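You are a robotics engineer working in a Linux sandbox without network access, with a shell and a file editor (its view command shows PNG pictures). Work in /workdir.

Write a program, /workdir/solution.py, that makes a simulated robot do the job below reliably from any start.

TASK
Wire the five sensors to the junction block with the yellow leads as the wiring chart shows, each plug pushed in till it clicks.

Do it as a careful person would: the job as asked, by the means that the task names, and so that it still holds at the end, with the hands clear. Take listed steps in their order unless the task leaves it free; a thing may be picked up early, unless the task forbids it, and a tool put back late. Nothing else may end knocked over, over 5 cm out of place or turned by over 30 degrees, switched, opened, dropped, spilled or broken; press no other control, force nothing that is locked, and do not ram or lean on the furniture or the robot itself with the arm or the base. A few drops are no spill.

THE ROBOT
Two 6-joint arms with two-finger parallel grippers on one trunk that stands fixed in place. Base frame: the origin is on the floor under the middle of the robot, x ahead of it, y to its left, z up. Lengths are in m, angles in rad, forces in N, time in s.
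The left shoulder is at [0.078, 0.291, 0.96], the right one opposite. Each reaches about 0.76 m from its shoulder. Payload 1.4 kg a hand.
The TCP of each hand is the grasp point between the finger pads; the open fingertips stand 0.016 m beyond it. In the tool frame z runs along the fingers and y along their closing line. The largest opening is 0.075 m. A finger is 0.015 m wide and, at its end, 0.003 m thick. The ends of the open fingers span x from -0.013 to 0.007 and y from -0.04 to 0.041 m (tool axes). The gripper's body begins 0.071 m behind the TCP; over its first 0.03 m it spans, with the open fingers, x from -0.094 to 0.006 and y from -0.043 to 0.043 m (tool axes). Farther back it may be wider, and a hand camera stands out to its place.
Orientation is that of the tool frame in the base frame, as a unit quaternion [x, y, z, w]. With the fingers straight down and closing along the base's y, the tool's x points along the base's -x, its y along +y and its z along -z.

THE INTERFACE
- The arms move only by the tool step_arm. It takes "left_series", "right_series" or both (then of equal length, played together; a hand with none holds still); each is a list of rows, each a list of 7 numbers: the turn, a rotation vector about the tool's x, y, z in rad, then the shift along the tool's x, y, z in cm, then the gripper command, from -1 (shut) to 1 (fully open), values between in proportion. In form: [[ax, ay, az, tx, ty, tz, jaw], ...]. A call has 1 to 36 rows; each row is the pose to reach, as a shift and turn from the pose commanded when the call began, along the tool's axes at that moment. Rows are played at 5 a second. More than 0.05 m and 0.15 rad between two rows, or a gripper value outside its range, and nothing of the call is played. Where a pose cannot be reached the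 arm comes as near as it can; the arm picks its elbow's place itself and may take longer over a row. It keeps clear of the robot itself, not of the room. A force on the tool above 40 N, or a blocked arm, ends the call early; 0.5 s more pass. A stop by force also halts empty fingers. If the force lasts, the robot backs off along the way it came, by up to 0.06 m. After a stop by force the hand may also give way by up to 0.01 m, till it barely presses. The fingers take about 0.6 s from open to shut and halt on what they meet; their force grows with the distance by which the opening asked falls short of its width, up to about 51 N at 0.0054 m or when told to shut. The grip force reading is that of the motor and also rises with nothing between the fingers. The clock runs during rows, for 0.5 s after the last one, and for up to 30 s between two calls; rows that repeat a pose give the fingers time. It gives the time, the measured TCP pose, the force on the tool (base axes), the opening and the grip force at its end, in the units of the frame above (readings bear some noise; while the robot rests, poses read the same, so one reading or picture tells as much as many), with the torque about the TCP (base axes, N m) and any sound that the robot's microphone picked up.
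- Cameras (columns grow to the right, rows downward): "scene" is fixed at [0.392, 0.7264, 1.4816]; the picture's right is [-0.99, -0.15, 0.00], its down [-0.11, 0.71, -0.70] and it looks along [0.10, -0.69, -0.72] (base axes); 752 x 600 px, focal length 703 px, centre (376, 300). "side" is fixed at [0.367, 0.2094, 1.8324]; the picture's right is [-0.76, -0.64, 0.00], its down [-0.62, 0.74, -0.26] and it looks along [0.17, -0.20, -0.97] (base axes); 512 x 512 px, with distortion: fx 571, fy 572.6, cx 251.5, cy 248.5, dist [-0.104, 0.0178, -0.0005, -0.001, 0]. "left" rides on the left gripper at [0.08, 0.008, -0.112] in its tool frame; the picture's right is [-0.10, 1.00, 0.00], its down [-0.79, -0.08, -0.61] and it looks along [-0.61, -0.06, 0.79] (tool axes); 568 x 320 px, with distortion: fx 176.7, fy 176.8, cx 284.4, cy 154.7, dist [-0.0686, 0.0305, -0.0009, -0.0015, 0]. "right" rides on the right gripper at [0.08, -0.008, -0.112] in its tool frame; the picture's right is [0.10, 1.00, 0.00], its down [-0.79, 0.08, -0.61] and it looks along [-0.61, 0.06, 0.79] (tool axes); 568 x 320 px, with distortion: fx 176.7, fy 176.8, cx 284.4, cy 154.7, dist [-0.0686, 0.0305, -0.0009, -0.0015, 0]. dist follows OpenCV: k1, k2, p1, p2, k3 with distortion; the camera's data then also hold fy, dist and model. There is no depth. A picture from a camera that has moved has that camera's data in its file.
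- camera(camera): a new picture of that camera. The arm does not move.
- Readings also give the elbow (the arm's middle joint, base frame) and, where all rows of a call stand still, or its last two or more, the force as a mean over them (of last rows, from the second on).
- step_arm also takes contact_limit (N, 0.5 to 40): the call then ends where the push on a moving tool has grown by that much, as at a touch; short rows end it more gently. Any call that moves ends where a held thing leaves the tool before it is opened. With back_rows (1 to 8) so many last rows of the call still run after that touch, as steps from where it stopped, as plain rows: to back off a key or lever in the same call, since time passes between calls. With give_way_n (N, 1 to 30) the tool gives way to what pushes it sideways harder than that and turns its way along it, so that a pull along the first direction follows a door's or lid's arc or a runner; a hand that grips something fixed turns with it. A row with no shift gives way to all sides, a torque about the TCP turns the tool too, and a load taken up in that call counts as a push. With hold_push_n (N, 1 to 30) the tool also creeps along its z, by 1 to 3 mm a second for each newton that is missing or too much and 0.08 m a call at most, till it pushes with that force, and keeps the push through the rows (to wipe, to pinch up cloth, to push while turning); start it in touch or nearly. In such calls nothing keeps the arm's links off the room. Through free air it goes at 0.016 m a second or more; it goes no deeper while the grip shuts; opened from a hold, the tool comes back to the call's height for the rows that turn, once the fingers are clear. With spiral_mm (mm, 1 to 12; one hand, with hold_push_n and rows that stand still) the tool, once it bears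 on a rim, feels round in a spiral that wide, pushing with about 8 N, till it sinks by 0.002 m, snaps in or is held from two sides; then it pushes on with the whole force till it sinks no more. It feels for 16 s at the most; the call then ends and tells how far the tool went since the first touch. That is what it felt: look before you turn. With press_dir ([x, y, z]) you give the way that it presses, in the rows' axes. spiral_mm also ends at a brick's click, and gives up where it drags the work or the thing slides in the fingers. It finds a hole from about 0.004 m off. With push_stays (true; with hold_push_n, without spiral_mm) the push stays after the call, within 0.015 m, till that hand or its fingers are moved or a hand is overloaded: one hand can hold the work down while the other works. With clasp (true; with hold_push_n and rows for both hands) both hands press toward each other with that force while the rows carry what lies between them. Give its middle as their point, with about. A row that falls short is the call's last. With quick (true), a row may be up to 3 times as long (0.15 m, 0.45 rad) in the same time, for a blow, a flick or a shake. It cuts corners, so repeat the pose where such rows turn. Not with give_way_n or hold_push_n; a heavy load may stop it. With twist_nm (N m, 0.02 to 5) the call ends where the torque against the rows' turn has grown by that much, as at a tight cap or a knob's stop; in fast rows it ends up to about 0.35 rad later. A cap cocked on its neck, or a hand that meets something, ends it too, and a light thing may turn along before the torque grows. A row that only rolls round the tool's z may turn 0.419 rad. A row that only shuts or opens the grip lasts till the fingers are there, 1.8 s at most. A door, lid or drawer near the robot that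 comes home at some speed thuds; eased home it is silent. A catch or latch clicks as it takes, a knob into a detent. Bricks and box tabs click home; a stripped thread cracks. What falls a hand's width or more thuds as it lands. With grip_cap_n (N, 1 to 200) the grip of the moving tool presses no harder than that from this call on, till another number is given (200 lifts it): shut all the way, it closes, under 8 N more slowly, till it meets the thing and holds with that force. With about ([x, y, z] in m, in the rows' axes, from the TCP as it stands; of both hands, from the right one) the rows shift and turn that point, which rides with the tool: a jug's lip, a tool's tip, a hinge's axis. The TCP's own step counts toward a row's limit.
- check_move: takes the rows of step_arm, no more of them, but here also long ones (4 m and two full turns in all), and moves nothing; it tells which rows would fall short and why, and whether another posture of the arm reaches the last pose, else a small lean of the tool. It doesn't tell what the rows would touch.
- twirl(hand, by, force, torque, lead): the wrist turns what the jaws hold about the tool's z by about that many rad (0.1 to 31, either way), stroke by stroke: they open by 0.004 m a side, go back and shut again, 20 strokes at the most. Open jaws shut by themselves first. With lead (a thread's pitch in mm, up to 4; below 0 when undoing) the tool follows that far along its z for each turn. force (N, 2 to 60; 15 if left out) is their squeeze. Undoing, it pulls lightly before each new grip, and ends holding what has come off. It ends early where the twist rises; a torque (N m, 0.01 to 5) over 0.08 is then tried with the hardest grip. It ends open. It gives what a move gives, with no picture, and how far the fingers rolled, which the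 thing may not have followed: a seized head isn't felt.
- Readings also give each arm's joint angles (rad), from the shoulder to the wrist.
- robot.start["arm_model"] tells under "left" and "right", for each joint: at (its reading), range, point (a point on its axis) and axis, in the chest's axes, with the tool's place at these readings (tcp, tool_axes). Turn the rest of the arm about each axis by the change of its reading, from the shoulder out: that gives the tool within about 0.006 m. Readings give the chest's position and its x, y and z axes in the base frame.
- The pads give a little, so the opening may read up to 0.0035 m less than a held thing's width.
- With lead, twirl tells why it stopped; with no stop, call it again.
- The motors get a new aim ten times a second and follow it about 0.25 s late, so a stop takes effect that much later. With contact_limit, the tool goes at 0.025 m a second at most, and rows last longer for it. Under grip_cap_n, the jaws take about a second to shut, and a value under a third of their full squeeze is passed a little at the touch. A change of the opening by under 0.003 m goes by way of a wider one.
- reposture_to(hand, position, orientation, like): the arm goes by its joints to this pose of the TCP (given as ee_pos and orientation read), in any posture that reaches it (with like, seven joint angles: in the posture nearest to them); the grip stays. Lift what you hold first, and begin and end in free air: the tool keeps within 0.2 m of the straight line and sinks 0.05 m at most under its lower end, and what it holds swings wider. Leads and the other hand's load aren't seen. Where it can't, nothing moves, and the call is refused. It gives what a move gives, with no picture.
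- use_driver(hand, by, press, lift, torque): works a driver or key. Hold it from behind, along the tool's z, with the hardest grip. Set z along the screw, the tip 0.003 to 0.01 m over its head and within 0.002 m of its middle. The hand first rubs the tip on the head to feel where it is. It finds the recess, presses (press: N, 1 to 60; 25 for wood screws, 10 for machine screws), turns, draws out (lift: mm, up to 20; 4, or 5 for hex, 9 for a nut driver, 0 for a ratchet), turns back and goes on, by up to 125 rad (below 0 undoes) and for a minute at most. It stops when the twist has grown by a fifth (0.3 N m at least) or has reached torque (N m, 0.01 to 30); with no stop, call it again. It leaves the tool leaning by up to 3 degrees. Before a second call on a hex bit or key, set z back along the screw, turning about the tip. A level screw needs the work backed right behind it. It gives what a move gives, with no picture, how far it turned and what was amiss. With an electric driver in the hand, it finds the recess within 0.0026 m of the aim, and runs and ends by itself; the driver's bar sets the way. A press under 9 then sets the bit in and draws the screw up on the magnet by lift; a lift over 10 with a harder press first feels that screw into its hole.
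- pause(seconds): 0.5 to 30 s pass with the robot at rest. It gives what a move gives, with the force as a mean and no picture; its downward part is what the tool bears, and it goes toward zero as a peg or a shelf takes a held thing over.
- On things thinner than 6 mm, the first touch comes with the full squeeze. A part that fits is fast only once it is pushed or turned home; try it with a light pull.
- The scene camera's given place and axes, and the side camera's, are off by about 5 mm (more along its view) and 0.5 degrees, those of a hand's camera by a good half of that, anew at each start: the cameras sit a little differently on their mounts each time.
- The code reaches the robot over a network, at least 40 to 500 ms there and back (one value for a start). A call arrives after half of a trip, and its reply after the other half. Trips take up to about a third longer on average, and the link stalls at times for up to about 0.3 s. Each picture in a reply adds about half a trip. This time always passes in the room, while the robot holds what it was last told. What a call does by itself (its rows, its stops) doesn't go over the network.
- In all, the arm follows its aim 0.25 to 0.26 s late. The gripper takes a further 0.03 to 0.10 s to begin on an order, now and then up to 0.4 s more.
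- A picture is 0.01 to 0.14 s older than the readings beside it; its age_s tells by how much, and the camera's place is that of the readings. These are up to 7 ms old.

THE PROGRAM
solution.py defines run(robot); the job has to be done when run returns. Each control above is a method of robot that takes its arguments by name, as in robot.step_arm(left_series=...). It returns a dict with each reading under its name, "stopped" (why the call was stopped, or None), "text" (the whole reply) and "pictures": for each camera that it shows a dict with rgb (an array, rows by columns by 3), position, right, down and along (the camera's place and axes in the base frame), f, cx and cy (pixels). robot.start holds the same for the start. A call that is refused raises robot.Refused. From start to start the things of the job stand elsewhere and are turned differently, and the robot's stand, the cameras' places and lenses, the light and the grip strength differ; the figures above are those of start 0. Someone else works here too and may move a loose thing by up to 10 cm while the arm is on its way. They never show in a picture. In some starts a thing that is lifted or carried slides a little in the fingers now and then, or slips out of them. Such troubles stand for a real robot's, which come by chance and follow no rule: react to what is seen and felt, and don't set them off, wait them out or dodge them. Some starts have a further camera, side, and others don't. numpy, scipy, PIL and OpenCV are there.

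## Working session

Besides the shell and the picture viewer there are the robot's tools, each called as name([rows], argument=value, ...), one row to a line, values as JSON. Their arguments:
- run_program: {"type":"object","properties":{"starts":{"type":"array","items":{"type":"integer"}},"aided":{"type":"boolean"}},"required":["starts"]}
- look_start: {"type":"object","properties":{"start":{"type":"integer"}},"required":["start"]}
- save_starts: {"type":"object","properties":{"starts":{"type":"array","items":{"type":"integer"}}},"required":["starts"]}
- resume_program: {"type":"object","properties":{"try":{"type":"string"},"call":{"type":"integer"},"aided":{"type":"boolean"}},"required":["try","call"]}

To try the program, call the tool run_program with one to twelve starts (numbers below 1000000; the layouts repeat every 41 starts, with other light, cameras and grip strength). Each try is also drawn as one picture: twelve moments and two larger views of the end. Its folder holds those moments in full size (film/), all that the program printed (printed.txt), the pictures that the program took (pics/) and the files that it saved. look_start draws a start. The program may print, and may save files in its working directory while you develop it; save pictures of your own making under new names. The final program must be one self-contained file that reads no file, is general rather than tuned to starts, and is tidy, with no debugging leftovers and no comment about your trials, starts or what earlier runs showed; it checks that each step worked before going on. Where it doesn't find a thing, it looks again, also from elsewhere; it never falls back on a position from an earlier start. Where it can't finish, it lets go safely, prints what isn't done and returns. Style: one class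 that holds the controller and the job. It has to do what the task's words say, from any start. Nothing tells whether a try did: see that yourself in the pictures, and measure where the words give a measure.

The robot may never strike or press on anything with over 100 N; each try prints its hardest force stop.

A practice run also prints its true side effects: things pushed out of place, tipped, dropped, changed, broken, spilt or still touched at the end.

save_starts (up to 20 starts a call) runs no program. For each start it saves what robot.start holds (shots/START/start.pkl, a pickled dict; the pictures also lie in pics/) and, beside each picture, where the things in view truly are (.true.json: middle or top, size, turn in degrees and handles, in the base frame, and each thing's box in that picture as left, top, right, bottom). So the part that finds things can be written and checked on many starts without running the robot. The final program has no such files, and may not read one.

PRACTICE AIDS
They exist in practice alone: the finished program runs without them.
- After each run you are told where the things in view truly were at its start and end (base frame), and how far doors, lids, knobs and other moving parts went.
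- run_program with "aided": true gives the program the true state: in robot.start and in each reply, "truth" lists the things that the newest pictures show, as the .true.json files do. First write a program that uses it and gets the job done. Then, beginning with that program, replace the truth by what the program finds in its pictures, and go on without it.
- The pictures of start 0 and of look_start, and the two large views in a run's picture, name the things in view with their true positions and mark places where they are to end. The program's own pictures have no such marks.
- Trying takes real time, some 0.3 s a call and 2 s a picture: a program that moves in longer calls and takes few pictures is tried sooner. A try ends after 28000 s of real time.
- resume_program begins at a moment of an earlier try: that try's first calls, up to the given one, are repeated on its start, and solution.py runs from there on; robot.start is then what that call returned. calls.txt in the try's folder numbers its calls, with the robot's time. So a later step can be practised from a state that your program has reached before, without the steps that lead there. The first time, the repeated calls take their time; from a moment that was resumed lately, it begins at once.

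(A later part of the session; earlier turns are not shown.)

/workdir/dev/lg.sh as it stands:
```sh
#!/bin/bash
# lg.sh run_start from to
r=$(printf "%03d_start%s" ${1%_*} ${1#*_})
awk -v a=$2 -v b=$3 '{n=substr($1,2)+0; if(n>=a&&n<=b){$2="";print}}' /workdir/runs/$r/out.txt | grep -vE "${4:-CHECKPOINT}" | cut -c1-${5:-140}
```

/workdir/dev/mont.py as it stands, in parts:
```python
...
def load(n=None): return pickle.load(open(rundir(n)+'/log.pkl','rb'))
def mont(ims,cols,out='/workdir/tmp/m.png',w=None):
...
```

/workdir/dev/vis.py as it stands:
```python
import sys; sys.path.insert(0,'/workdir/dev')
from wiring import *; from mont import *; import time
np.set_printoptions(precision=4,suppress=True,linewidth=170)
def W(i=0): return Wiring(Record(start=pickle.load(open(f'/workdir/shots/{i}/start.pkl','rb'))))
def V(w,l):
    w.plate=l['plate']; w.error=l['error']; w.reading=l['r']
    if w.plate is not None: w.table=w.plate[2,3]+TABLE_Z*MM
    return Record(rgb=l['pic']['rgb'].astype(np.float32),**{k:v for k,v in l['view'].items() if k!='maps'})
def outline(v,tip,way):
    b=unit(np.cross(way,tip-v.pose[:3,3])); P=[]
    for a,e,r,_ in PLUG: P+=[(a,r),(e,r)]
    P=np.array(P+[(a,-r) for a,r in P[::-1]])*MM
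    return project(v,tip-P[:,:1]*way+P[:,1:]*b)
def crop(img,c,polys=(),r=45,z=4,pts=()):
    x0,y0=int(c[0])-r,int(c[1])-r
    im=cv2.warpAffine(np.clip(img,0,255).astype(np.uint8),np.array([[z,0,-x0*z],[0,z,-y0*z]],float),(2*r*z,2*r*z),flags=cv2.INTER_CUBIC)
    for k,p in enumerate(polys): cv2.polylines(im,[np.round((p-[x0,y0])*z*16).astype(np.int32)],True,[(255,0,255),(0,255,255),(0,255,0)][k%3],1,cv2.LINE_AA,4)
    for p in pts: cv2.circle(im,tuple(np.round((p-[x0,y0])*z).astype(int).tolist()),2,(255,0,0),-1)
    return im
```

```bash
cd /workdir; X='CHECKPOINT|calibrate|look |pick fit|gentle|survey|follow|landed|plan pull|pull 0.0[0-6]|pull 0.0 '; for s in 15 4 19; do echo == $s; dev/lg.sh 34_$s 30 160 "$X" 110; done; python - <<'E'
import sys; sys.path.insert(0,'dev')
from vis import *
ims=[]
for r in ('34_15','34_4','34_19'):
    L=[l for l in load(r) if l['cam']=='scene']
    for l in (L[12],L[17],L[-1]): ims.append(lab(l['pic']['rgb'][150:520,100:600],r+' '+l['tag']))
mont(ims,3)
E
```

```text
== 15
[38  shut 0.0125 36.3 [-2.7 0. -3.2] [ 0. 0.6 -0.2]
[58  pull 0.075 [ 0.2 -1. -0.4] [3.3 1.4 0.1] False [-0. -2. 8.] 0.0125
[61  pull 0.09 [-0.7 -0.3 -0.8] [ 3.6 0.3 -0.5] False [-0. -2. 8.] 0.0125
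[64  pull 0.105 [-1.2 0.6 -0.4] [ 4. 1.3 -0.8] False [-4. -7. 32.] 0.0125
[64  crossing -0.184 False
[67  pull 0.12 [ 1.4 0.9 -0.3] [ 3.2 1.2 -0.3] False [-11. -15. 69.] 0.0125
[67  crossing -0.184 True
[73  pull 0.135 [ 3.9 4.6 -3.5] [ 6.8 3.7 -1. ] [-3.6 -4.2 0.2] [ -9. -20. 73.] 0.0125
[76  pull 0.15 [ 7.3 8.9 -2.4] [ 5.9 4.7 -3. ] [ -6.9 -13. 0.4] [ -9. -28. 92.] 0.0125
[79  pull 0.165 [13.8 9.2 -2.6] [ 6.9 4.8 -3. ] [ -9.7 -19.8 0.6] [ -7. -36. 112.] 0.0125
[82  pull 0.18 [18. 10. -4.] [ 7.6 5. -5.1] [-11.8 -26.6 0.8] [ -5. -43. 129.] 0.0125
[85  pull 0.195 [20.6 12.4 -3.4] [ 7.8 5.3 -3.6] [-13.3 -32.2 2.4] [ -4. -48. 144.] 0.0125
[88  pull 0.21 [19.7 12.6 -3.1] [ 6.7 5.9 -4.2] [-11.5 -37.3 9.7] [ 7. -51. 162.] 0.0125
[91  pull 0.225 [21.7 12.1 -3.4] [ 7.5 4.8 -4.9] [-11.6 -38.3 10. ] [ 8. -53. 167.] 0.0125
[94  pull 0.24 [22.3 13.2 -4.1] [ 6.9 6.3 -4.2] [-13.5 -43.4 10.2] [ 9. -58. 189.] 0.0125
[97  pull 0.255 [21.4 12.9 -4.2] [ 7. 4.4 -5.2] [-12.9 -43.3 10.7] [ 10. -58. 187.] 0.0125
[100  pull 0.27 [23.8 12.1 -4.1] [ 5.8 5.2 -7.1] [-13. -44.2 11.1] [ 14. -59. 207.] 0.0125
[103  pull 0.285 [21.5 11.2 -3.6] [ 6.7 5.3 -5. ] [-13. -45.1 11.8] [ 16. -59. 210.] 0.0125
[106  pull 0.3 [24.6 11.3 -1.8] [ 6.1 5.5 -4.8] [-13.4 -46.4 12.2] [ 17. -60. 218.] 0.0125
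[109  pull 0.315 [22.5 10.4 -0.8] [ 5.2 4.8 -6.1] [-13.1 -46.4 12.5] [ 19. -59. 225.] 0.0125
[112  pull 0.33 [26.6 12.4 -1.5] [ 6.9 6.2 -7.3] [-13.7 -48.7 13.1] [ 19. -62. 233.] 0.0125
[115  pull 0.345 [27.8 12.9 -1.2] [ 6.9 6.7 -6.9] [-14.8 -51.5 14. ] [ 21. -64. 245.] 0.0125
== 4
[38  shut 0.013 52.4 [ 1.7 1.7 -6.1] [ 0.4 -0.6 0.3]
[52  pull 0.075 [-0.9 1. -0.4] [ 3.5 -1. 0.4] False [ 2. 3. -9.] 0.013
[54  pull 0.09 [-1.5 -0.2 -0.1] [ 2.8 -1.2 -0.8] False [ 2. 3. -9.] 0.013
[56  pull 0.105 [ 0.7 -0.4 -0.6] [ 3.5 -1.2 0. ] False [ -0. 5. -17.] 0.013
[58  pull 0.12 [ 2.6 -0.9 -0.3] [ 3.5 -1.2 -0.9] False [ -7. 12. -53.] 0.013
[58  crossing 0.19 False
[60  pull 0.135 [ 1. -0.6 -0.5] [ 2.8 -1.3 0.5] False [-15. 20. -92.] 0.013
[60  crossing 0.188 False
[62  pull 0.15 [ 1.5 -0.6 -0.7] [ 3.4 -1.1 0.1] False [ -24. 28. -136.] 0.013
[62  crossing 0.19 False
[64  pull 0.165 [ 1.1 -1.1 -1.3] [ 0.9 -0.6 -1. ] False [ -32. 36. -179.] 0.013
[64  crossing 0.196 False
[66  pull 0.18 [ 1.6 0.5 -2.2] [ 3.3 -1.6 0.3] False [ -40. 45. -220.] 0.013
[66  crossing 0.196 False
[68  pull 0.195 [ 2.1 -0.4 -0.9] [ 3.2 -1.5 -0.4] False [ -47. 53. -258.] 0.013
[68  crossing 0.192 False
[70  pull 0.21 [ 2.3 -0.5 0.1] [ 3. -1.6 -0.6] False [ -53. 63. -301.] 0.013
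[70  crossing 0.192 False
[72  pull 0.225 [ 2.1 -0.3 0.3] [ 3.5 -0.8 -0.1] False [ -61. 73. -344.] 0.013
[72  crossing 0.19 False
[74  pull 0.24 [ 1.4 -0.4 -0.9] [ 2.8 -0.7 0.5] False [ -68. 82. -389.] 0.013
[74  crossing 0.19 False
[76  pull 0.255 [ 2.5 0.3 -1.1] [ 3.2 -0.7 1.2] False [ -74. 93. -431.] 0.013
[76  crossing 0.19 False
[78  pull 0.27 [ 2.2 -0.1 -0.7] [ 3.1 -1.6 0.1] False [ -80. 105. -479.] 0.013
[78  crossing 0.19 False
[80  pull 0.285 [ 3.6 -0.1 -1.4] [ 3.1 -1. -0.3] False [ -84. 116. -521.] 0.013
[80  crossing 0.188 False
[82  pull 0.3 [ 4.6 -0.4 -1.7] [ 2.6 -0.8 -0.1] False [ -84. 126. -557.] 0.013
[82  crossing 0.19 False
[84  pull 0.315 [ 4.2 0.9 -0.5] [ 1.8 -1.7 -1.1] False [ -88. 142. -615.] 0.013
[84  crossing 0.188 False
== 19
[41  shut 0.0128 41.6 [ 2.1 1.6 -3. ] [ 0.1 -0.8 0. ]
[49  crossing -0.036 True
[51  >> step_arm left hand out of reach, approached as far as the arm can: row 5 (row 5: the arm would meet th
[64  pull 0.075 [11.5 1.2 -7. ] [ 5.2 2.1 -0.7] [-25.3 64. 18. ] [-45. -4. -61.] 0.0128
[67  pull 0.09 [18.7 1.7 -7.7] [ 7.1 2.6 -2.7] [-26.2 63. 17.7] [-46. -5. -59.] 0.0125
[70  pull 0.105 [24. 3.2 -9.6] [ 8.7 2.8 -6. ] [-27.2 59.7 17.7] [-48. -10. -55.] 0.0125
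[73  pull 0.12 [ 29.6 7.2 -11.4] [ 9. 2.3 -5.3] [-26.7 57.7 20.7] [-46. -14. -52.] 0.0125
[76  pull 0.135 [ 34.9 8.8 -13.1] [ 9.9 4.4 -5.4] [-26.6 54.8 23.4] [-44. -18. -47.] 0.0125
[79  pull 0.15 [ 37.3 6.4 -13. ] [ 8.3 2. -5.7] [-27.6 50.3 24.1] [-44. -24. -40.] 0.0125
[82  pull 0.165 [ 40.4 9.3 -13.9] [10.2 3.6 -5.6] [-27.2 49.9 25.7] [-42. -25. -45.] 0.0125
[85  pull 0.18 [ 35.1 7.7 -14.6] [10.2 4.3 -4.9] [-27.7 48.6 26. ] [-42. -26. -47.] 0.0125
[88  pull 0.195 [ 38.2 13. -11.8] [ 9.4 4. -5.9] [-27.7 48.3 26.3] [-42. -27. -47.] 0.0125
[91  pull 0.21 [ 37.1 13. -10.9] [10. 4.9 -4.8] [-27.6 47.9 26.7] [-42. -27. -47.] 0.0125
[94  pull 0.225 [31. 14.5 -9.1] [ 8.4 4.6 -3.9] [-27.7 48.6 26.6] [-48. -27. -37.] 0.0125
[97  pull 0.24 [18.8 11.3 -5.2] [ 6.5 4.8 -2.5] [-27.8 50.6 26. ] [-55. -27. -30.] 0.0125
[100  pull 0.255 [18.9 13.4 -5.9] [ 5.8 3.4 -2.5] [-27.8 50.5 26. ] [-55. -27. -30.] 0.0125
[103  pull 0.27 [23.8 15. -5.9] [ 6.8 4.9 -3.3] [-27.9 50.4 26. ] [-55. -27. -30.] 0.0125
[106  pull 0.285 [23.6 15.3 -5.9] [ 5.5 4.6 -4.1] [-28. 50.1 26. ] [-55. -28. -27.] 0.0125
[109  pull 0.3 [20. 14.2 -6. ] [ 6.2 3.8 -3.2] [-28.1 49.7 26.1] [-55. -29. -25.] 0.0125
[112  pull 0.315 [23.1 16.2 -4.7] [ 6.4 2.9 -5.5] [-28.3 49.3 26.1] [-54. -29. -23.] 0.0125
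[115  pull 0.33 [21.9 17.7 -4.9] [ 6.3 4.2 -3.7] [-29. 46.7 26. ] [-49. -36. 12.] 0.0125
[118  pull 0.345 [27.4 21.6 -6.1] [ 7.9 7.5 -2.1] [-29.4 40.4 27. ] [-40. -46. 62.] 0.0125
```

View /workdir/tmp/m.png

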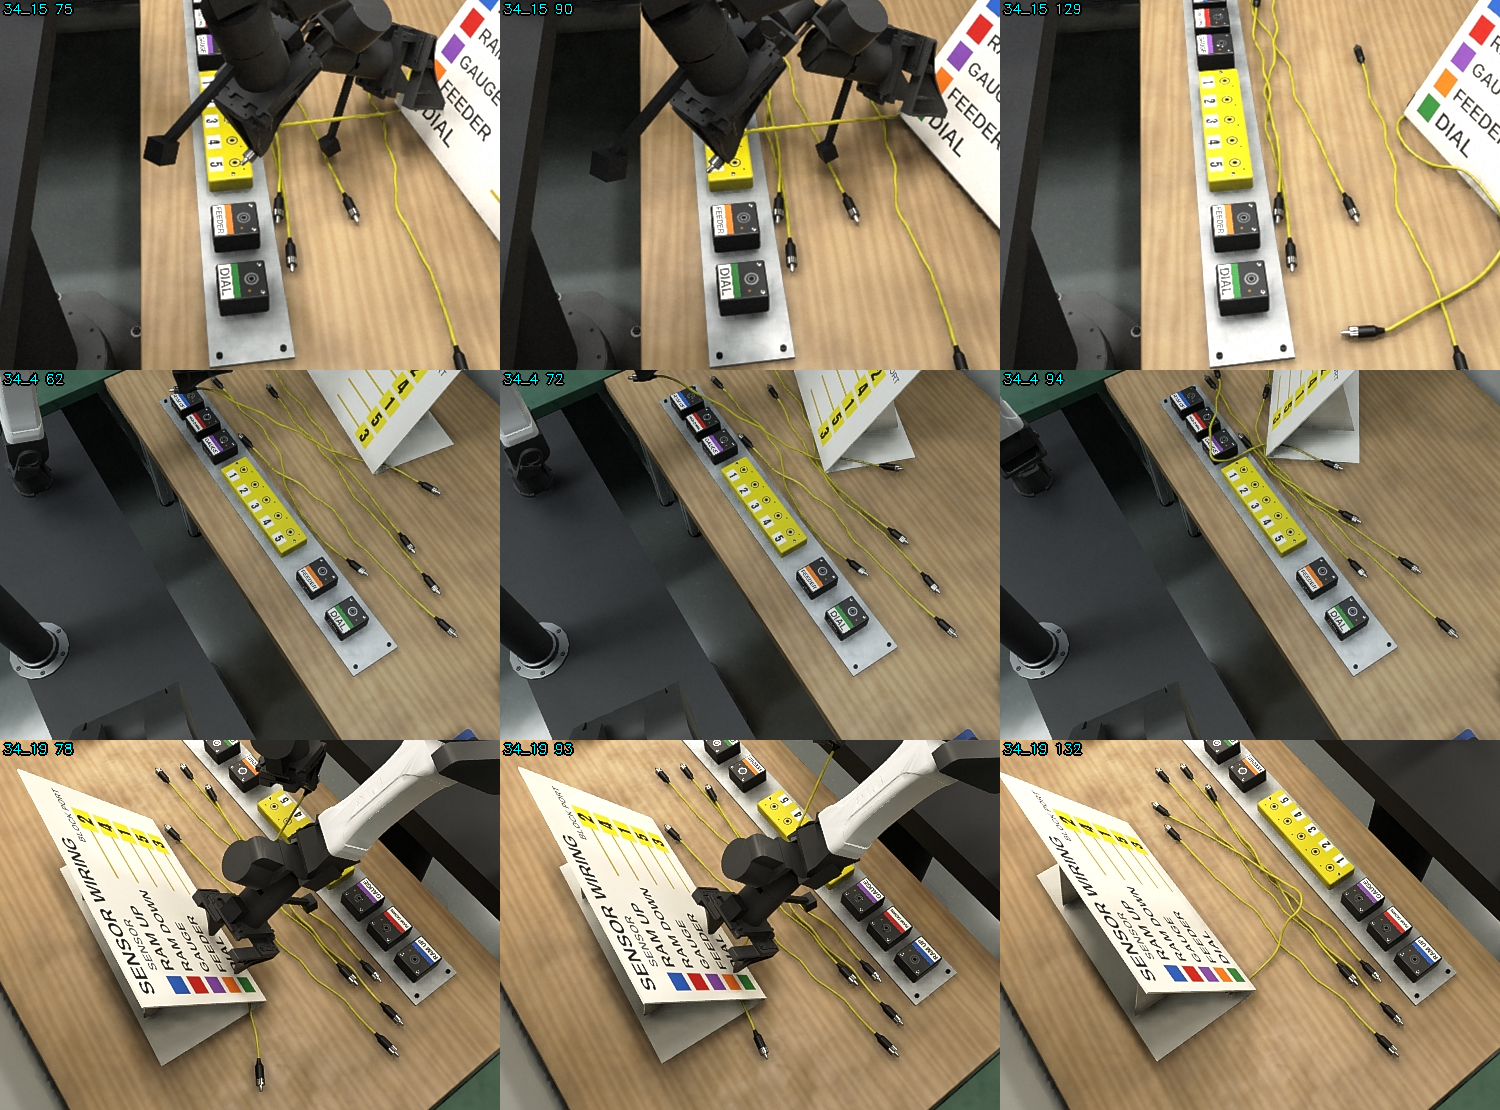

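```bash
cd /workdir; ls; wc -l src/*.py; cat build.sh final.sh; cat dev/sol_job.py; cat dev/exp_free2.py
```

```text
build.sh
dev
final.py
final.sh
pics
runs
shots
solution.py
src
src_bak_025
src_bak_027
src_bak_028
src_bak_032
src_bak_033
start0
tmp
  191 src/00_head.py
   95 src/10_kin.py
   73 src/15_clear.py
  146 src/20_move.py
  245 src/30_plate.py
   75 src/35_chart.py
  155 src/40_plug.py
   68 src/45_held.py
  296 src/50_hand.py
  141 src/60_survey.py
  380 src/70_job.py
 1865 total
#!/bin/bash
cd /workdir && cat src/[0-9]*.py > dev/wiring.py
#!/bin/bash
# the self-contained program
cd /workdir && cat src/[0-9]*.py | grep -v -E '#DEV$|view.support = ' > final.py
python -m pyflakes final.py 2>/dev/null; awk 'length>100{print FILENAME": "FNR" too long"}' final.py; grep -n -E 'self\.(p|report|err)\(|truth|at_mouth' final.py; python -c "import final"; wc -l final.py
import sys; sys.path.insert(0,'/workdir/dev')
from lab import *
def job(w):
    if w.plate is None: w.work()
    else: w.wire()
    w.p('END',sorted(w.seated))
run=guarded(job)
import sys; sys.path.insert(0,'/workdir/dev')
from lab import *
def job(w):
    w.variant=(0.45,0.7)[int(os.getcwd().split('start')[-1])//41%2]
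    w.prepare(); w.survey(w.inspect(),False)
    plug=next(e for e in w.layout.ends if e.real and w.snagged(e)); w.snag=w.snagged(plug)
    w.free(plug.mate,1,0); w.follow_chart(w.inspect())
run=guarded(job)
```

```bash
cd /workdir; cat src/00_head.py src/10_kin.py src/15_clear.py
```

```text
"""Wire five sensors to the junction block as the wiring chart shows."""
import contextlib
import functools
import itertools
from types import SimpleNamespace as Record

import cv2
import numpy as np
from scipy.optimize import least_squares, linear_sum_assignment
from scipy.spatial.transform import Rotation

HANDS = {"left": 1, "right": -1}
UP = np.array([0.0, 0.0, 1.0])
MM = 0.001

COLOURS = {"blue": (35, 90, 195), "red": (195, 35, 40), "purple": (135, 70, 185),
           "orange": (240, 120, 30), "green": (35, 135, 65), "yellow": (215, 205, 35),
           "white": (235, 235, 235), "dark": (50, 50, 53), "steel": (160, 165, 170),
           "wood": (175, 145, 105)}
YELLOW, WHITE, DARK, STEEL, WOOD = range(5, 10)

# The mounting plate in mm, from the mouth of the middle port: x away from the labels, y along it.
# The sensors bear stripes of the first five colours. WALLS are spots on the far faces.
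PORT_Y = (84, 42, 0, -42, -84)
SENSOR_Y = (305, 235, 165, -185, -275)
SENSOR_X, SENSOR_Z, PLATE_Z, TABLE_Z = 2, 8, -26, -32
SOCKETS = np.array([(0, y, 0) for y in PORT_Y] + [(SENSOR_X, y, SENSOR_Z) for y in SENSOR_Y]) * MM
PORTS, SENSORS = range(5), range(5, 10)
WALLS = np.array([(22.2, y, -23) for y in PORT_Y] + [(19.7, y, -19) for y in SENSOR_Y]) * MM
NAMES = [f"port {p + 1}" for p in PORTS] + [f"the {c} sensor" for c in list(COLOURS)[:YELLOW]]

# The chart in mm, from the middle of its foot: x to the right, y up the leaning card.
CARD, CARD_LEAN = np.array([(-210, 0, -150, 210, 300, 0)]) * MM, np.radians(30)
SQUARE_X, DIGIT_X, ROW_Y = -178, 136, (32, 75, 118, 161, 204)
DIGITS = (((-3, 8), (1, 12), (1, -12)),
          ((-6, 5), (-5, 10), (0, 12), (5, 10), (5, 5), (-5, -9), (-5, -12), (5, -12)),
          ((-6, 7), (-4, 11), (0, 12), (5, 10), (5, 4), (0, 1), (6, -2), (5, -10), (0, -12),
           (-5, -10), (-6, -5)),
          ((3, -12), (3, 12), (0, 12), (-7, -7), (7, -7)),
          ((5, 12), (-5, 12), (-5, 1), (0, 4), (6, 1), (5, -10), (0, -12), (-5, -10), (-6, -6)))

# A plug from its tip back, in mm: where each part begins and ends, its radius and its look.
BLACK, METAL, CABLE = range(3)
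PLUG = ((0, 10, 2.2, METAL), (10, 19, 6.3, METAL), (19, 40.5, 5.8, BLACK), (40.5, 51, 3.1, BLACK),
        (51, 59, 2, CABLE))
PLUG_RADIUS, PIN_RADIUS, CABLE_RADIUS, LEAD = 0.0065, 0.0022, 0.002, 0.504
PIN, WAIST, GRIP, TAIL = 0.010, 0.028, 0.033, 0.051

# The hand in its tool frame.
FINGER_APEX = np.array([0.006, 0.0387, 0.0145])
FINGER = np.array([(7, 0, 15), (-4, 0, 15), (7, 3, 15), (7, 0, -60), (7, 30, -50),
                   (-94, 0, -50)]) * MM
HOOKS = np.array([(0, 0, 0), (-90, 0, -100), (87, 0, -135)]) * MM
AJAR, PINCH, CRUISE = 0.022, 0.0075, 0.16
LIGHT, GENTLE, FIRM = 3, 6, 200

# The trunk and the arms' pedestals as boxes, from the chest.
TRUNK = np.array([(-0.2, -0.44, -0.2, 0.16, 0.44, -0.097), (0, 0.25, -0.2, 0.11, 0.35, 0.04),
                  (0, -0.35, -0.2, 0.11, -0.25, 0.04)])
JOINT_STIFFNESS = np.array([80, 80, 80, 12, 12, 12])
JOINT_LAG = np.array([0.005, 0.012, 0.009, 0.010, 0.009, 0.007])

# What is calibrated for each arm, and the spread expected of it.
BASE, OFFSET, SAG, MOUNT, LOCAL = (slice(0, 3), slice(3, 9), slice(9, 13), slice(13, 19),
                                   slice(19, 25))
SPREAD = np.r_[[0.012] * 3, 0.015, 0.01, 0.015, 0.035, 0.025, 0.05, [0.008] * 4,
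               [0.003] * 3, [0.007] * 3, [0.0012] * 3, [0.004] * 3]


def unit(v):
    v = np.asarray(v, float)
    return v / np.maximum(np.linalg.norm(v, axis=-1, keepdims=True), 1e-12)


def distance(a, b):
    return np.linalg.norm(np.subtract(a, b), axis=-1)


def turn(v):
    return Rotation.from_rotvec(v).as_matrix()


def pose(rotation, position):
    matrix = np.eye(4)
    matrix[:3, :3], matrix[:3, 3] = rotation, position
    return matrix


def axes(z, x):
    """The rotation with this z axis and its x axis nearest to x."""
    z = unit(z)
    x = unit(np.asarray(x, float) - np.dot(x, z) * z)
    return np.column_stack([x, np.cross(z, x), z])


def nudge(v):
    """A pose from a shift and a rotation vector."""
    return pose(turn(v[3:]), v[:3])


def between(a, b):
    """The shift and rotation vector that lead from pose a to pose b, in a's axes."""
    step = np.linalg.inv(a) @ b
    return np.r_[step[:3, 3], Rotation.from_matrix(step[:3, :3]).as_rotvec()]


def apply(matrix, points):
    return np.asarray(points, float) @ matrix[:3, :3].T + matrix[:3, 3]


def shifted(matrix, by):
    return pose(matrix[:3, :3], matrix[:3, 3] + by)


def gap(points, boxes):
    """The distance of each point from each box (low corner, high corner); negative inside."""
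    out = np.maximum(boxes[:, :3] - points[:, None], points[:, None] - boxes[:, 3:])
    return np.linalg.norm(np.maximum(out, 0), axis=2) + np.minimum(out.max(2), 0)


def project(view, points, place=None):
    """Pixels of world points; what lies behind the camera lands far outside the picture."""
    place = view.pose if place is None else place
    local = (np.asarray(points, float) - place[:3, 3]) @ place[:3, :3]
    depth = np.maximum(local[..., 2], 1e-5)
    x, y = np.clip(local[..., 0] / depth, -3, 3), np.clip(local[..., 1] / depth, -3, 3)
    k1, k2, p1, p2, k3 = view.dist
    r = x * x + y * y
    gain = 1 + r * (k1 + r * (k2 + r * k3))
    u = x * gain + 2 * p1 * x * y + p2 * (r + 2 * x * x)
    v = y * gain + p1 * (r + 2 * y * y) + 2 * p2 * x * y
    return np.stack([view.K[0, 0] * u + view.K[0, 2], view.K[1, 1] * v + view.K[1, 2]], -1)


def sight(view, pixels):
    """Unit directions of pixels in the world."""
    pixels = np.asarray(pixels, float)
    flat = cv2.undistortPointsIter(pixels.reshape(-1, 1, 2), view.K, view.dist, None, None,
                                   (3, 30, 1e-8)).reshape(-1, 2)
    rays = np.c_[flat, np.ones(len(flat))] @ view.pose[:3, :3].T
    return unit(rays).reshape(pixels.shape[:-1] + (3,))


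def at_height(view, pixels, z):
    rays, eye = sight(view, pixels), view.pose[:3, 3]
    return eye + rays * (z - eye[2]) / np.minimum(rays[..., 2:], -1e-3)


def sample(image, pixels, outside=0.0):
    """The image at a 2-D array of pixels."""
    pixels = np.clip(pixels, -10, 5000).astype(np.float32)
    return cv2.remap(image, pixels[..., 0], pixels[..., 1], cv2.INTER_LINEAR,
                     borderValue=(outside,) * 4)


def blur(image, sigma):
    return cv2.GaussianBlur(image, (0, 0), sigma)


def ramp(value, low, high):
    return np.clip((value - low) / (high - low), 0, 1)


class Wiring:
    """The controller of both arms and the wiring job."""

    def __init__(self, robot):
        self.robot = robot
        self.reading = dict(robot.start)
        self.links = {hand: self.measure_links(hand) for hand in HANDS}
        self.error = {hand: np.zeros(len(SPREAD)) for hand in HANDS}
        self.doubt = {hand: np.diag(SPREAD ** 2) for hand in HANDS}
        self.aim = {hand: self.joints(hand) for hand in HANDS}
        self.load = {hand: np.zeros(6) for hand in HANDS}
        self.pull = {hand: np.zeros(6) for hand in HANDS}
        self.sounds = []
        self.fixed_at = dict(self.aim)
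        self.jaw = {hand: 0.075 for hand in HANDS}
        self.pattern = self.plug_pattern()
        self.plate = None
        self.table = None
        self.chart = None
        self.chart_place = None
        self.variant = 0  #DEV
        self.snag = 0
        self.cameras = {}
        self.empty = {}
        self.wiring = {}
        self.seated = set()
        self.wall_misses = np.zeros(len(WALLS))
        self.layout = None

    # ---------------------------------------------------------------- kinematics

    def measure_links(self, hand):
        """Link lengths and joint ranges, from the arm model turned to a square posture."""
        model = self.robot.start["arm_model"][hand]
        square = np.array([0, 0, 0, np.pi / 2, 0, np.pi / 2, 0])
        chain, points, ranges = pose(np.eye(3), self.robot.start["chest position"]), [], []
        for joint, along in zip((0, 1, 3, 4, 5, 6), (2, 1, 1, 1, 2, 0)):
            point = apply(chain, model["point"][joint])
            axis = chain[:3, :3] @ unit(model["axis"][joint])
            rotation = turn(axis * (square[joint] - model["at"][joint]))
            chain = pose(rotation, point - rotation @ point) @ chain
            points.append(point)
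            ranges.append(np.sort(np.sign(axis[along]) * (model["range"][joint] - square[joint])))
        ranges[-1] = ranges[-1] + (0.05, -0.05)  # The arm strays near the ends of its last joint.
        fore, tcp = points[3] - points[2], apply(chain, model["tcp"])
        return Record(foot=np.r_[points[0][:2], points[1][2]], shoulder=(points[1] - points[0])[0],
                      upper=(points[2] - points[1])[2], fore=np.hypot(fore[0], fore[2]),
                      bend=np.arctan2(fore[0], fore[2]), wrist=(points[4] - points[3])[0],
                      tool=np.array([points[5][2] - tcp[2], 0, tcp[0] - points[4][0]]),
                      ranges=np.array(ranges))

    def forward(self, hand, q):
        arm = self.links[hand]
        fore, pitch = q[1] + q[2] + arm.bend, q[1] + q[2] + q[3]
        reach = (arm.shoulder + arm.upper * np.sin(q[1]) + arm.fore * np.sin(fore)
                 + arm.wrist * np.cos(pitch))
        height = arm.upper * np.cos(q[1]) + arm.fore * np.cos(fore) - arm.wrist * np.sin(pitch)
        a, b, c, d, e = turn([[0, 0, q[0]], [0, pitch, 0], [0, 0, q[4]], [q[5], 0, 0],
                              [0, np.pi / 2, 0]])
        rotation = a @ b @ c @ d @ e
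        return pose(rotation, arm.foot + a @ [reach, 0, height] + rotation @ arm.tool)

    def inverse(self, hand, tool):
        """Joint angles for a pose; beyond reach the elbow's angle leaves its range."""
        arm = self.links[hand]
        centre = apply(tool, -arm.tool) - arm.foot
        swing = np.arctan2(centre[1], centre[0])
        m = turn([0, 0, -swing]) @ tool[:3, :3]
        pitch = np.arctan2(-m[2, 2], m[0, 2])
        reach = np.hypot(centre[0], centre[1]) - arm.shoulder - arm.wrist * np.cos(pitch)
        height = centre[2] + arm.wrist * np.sin(pitch)
        cosine = (reach ** 2 + height ** 2 - arm.upper ** 2 - arm.fore ** 2) / (
            2 * arm.upper * arm.fore)
        elbow = np.arccos(max(cosine, -1)) if cosine <= 1 else 1 - cosine
        lean = np.arctan2(reach, height) - np.arctan2(arm.fore * np.sin(elbow),
                                                      arm.upper + arm.fore * np.cos(elbow))
        return np.array([swing, lean, elbow - arm.bend, pitch - lean - elbow + arm.bend,
                         np.arcsin(np.clip(m[1, 2], -1, 1)), np.arctan2(m[1, 0], m[1, 1])])

    def jacobian(self, hand, q, point):
        """How a point of the tool moves with each joint."""
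        here = apply(self.forward(hand, q), point)
        return np.array([apply(self.forward(hand, q + 1e-5 * step), point) - here
                         for step in np.eye(6)]).T / 1e-5

    def margin(self, hand, q):
        """How far (rad) a posture is from the joints' ends and from a straight elbow."""
        arm = self.links[hand]
        return min((q - arm.ranges[:, 0]).min(), (arm.ranges[:, 1] - q).min(),
                   (q[2] + arm.bend - 0.2) / 2)

    def read_pose(self, hand):
        return pose(Rotation.from_quat(self.reading[hand + "_orientation"]).as_matrix(),
                    self.reading[hand + "_ee_pos"])

    def joints(self, hand):
        return self.inverse(hand, self.read_pose(hand))

    @staticmethod
    def joint_error(q, error):
        pitch = q[1] + q[2] + q[3]
        load = [2 * np.sin(q[1]) - 1, np.cos(q[1] + q[2]) - 1, np.cos(pitch),
                np.sin(pitch) * np.sin(q[4])]
        return error[OFFSET] + np.r_[0, error[SAG] * load, 0]

    def kinship(self, hand, q):
        """How much of the error seen at the last camera fix still holds in posture q."""
        return np.exp(-np.linalg.norm(q - self.fixed_at[hand]) / 0.8)

    def tool(self, hand, q=None, error=None):
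        """Where the tool truly is when the joints read q."""
        q = self.joints(hand) if q is None else q
        error = self.error[hand] if error is None else error
        arm = shifted(self.forward(hand, q + self.joint_error(q, error)), error[BASE])
        return arm @ nudge(error[LOCAL] * self.kinship(hand, q))

    def posture(self, hand, tool):
        """The joint readings at which the tool truly has this pose."""
        error = self.error[hand]
        tool = shifted(tool, -error[BASE])
        q = self.inverse(hand, tool) - error[OFFSET]
        tool = tool @ nudge(-error[LOCAL] * self.kinship(hand, q))
        return self.inverse(hand, tool) - self.joint_error(q, error)

    # ----------------------------------------------------------------- clearance

    @staticmethod
    def fittings():
        """The plate, the block and the sensors as boxes in the plate's frame."""
        return np.array([(-55, -340, TABLE_Z, 35, 350, PLATE_Z), (-40, -110, TABLE_Z, 22, 110, 0)]
                        + [(-38, y - 25, TABLE_Z, 20, y + 25, SENSOR_Z) for y in SENSOR_Y]) * MM

    def obstacles(self):
        """The block, the sensors and the seated plugs as boxes in the plate's frame."""
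        return np.vstack([self.fittings()[1:]] + [
            np.tile(SOCKETS[s], 2) + np.array([-5, -5, 0, 5, 5, 40]) * MM for s in self.seated])

    def on_plate(self, points):
        return apply(np.linalg.inv(self.plate), points)

    def ground(self, points):
        """The height of the table or the plate under each of these points."""
        low, high = self.fittings()[0].reshape(2, 3)
        points = self.on_plate(points)
        above_plate = ((points > low) & (points < high))[..., :2].all(-1)
        return self.table + (PLATE_Z - TABLE_Z) * MM * above_plate

    @staticmethod
    def hand_balls(opening):
        """Balls that cover the fingers, the gripper and the camera: centres and radii."""
        balls = [(-44, 0, z, 33) for z in (-120, -150, -180, -205)]
        balls += [(87, 0, -125, 17), (55, 0, -132, 8), (20, 0, -138, 8)]
        for side in (1, -1):
            balls += [(x, 30 * side, -86, 17) for x in (-80, -44, -8)]
            for t in np.linspace(0.1, 1, 6):
                y = side * (opening / MM / 2 + 1.5 + 18 * t)
                balls += [(5 - 3 * t, y, 14 - 60 * t, 2 + 6 * t),
                          (-2 - 84 * t, y, 14 - 68 * t, 2 + 6 * t)]
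        balls = np.array(balls) * MM
        return balls[:, :3], balls[:, 3]

    def room(self, hand, tool, push=None, point=None):
        """The hand's clearance (m) in a pose, where 0.1 rad to a joint's end counts as 1 cm."""
        aim = self.posture(hand, tool)
        if self.margin(hand, aim) < 0:
            return 0.1 * self.margin(hand, aim)
        room = 0.1 * self.margin(hand, aim)
        if push is not None:
            aim = aim + self.strain(hand, aim, push, point)
        centres, radii = self.hand_balls(AJAR)
        balls, chest = apply(tool, centres), self.robot.start["chest position"]
        boxes = [*self.obstacles(), (-1, -1, -1, 1, 1, TABLE_Z * MM - 0.008),
                 (-0.1, -1, -1, 1, -0.5, 0.08)]
        gaps = [gap(self.on_plate(balls), np.array(boxes)), gap(balls - chest, TRUNK),
                gap(apply(self.forward(hand, aim), centres) - chest, TRUNK)]
        if self.chart is not None:
            gaps.append(gap(apply(np.linalg.inv(self.chart), balls), CARD) - 0.012)
        return min(room, 0.1 * self.margin(hand, aim), (np.hstack(gaps).min(1) - radii).min())

    def tangle(self, tool):
        """How many of the hand's fingertips, heel and camera are among the finished leads' loops."""
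        loops = [(-0.02, SOCKETS[[s, self.wiring[s]], 1].min() - 0.02, -1,
                  0.12, SOCKETS[[s, self.wiring[s]], 1].max() + 0.02, 0.07)
                 for s in self.seated if self.wiring[s] in self.seated]
        gaps = gap(self.on_plate(apply(tool, HOOKS)), np.reshape(loops, (-1, 6)))
        return ramp(gaps.min(1, initial=1), 0.05, 0).sum()

    def nearest_posture(self, hand, tool):
        """A posture within the joints' ranges that has the tool at or near this pose."""
        arm = self.links[hand]
        for _ in range(30):
            q = self.posture(hand, tool)
            if q[2] + arm.bend > 0.3:
                break
            tool = shifted(tool, 0.005 * unit((arm.foot - tool[:3, 3]) * [1, 1, 0]))
        return np.clip(q, arm.ranges[:, 0] + 0.03, arm.ranges[:, 1] - 0.03)
```

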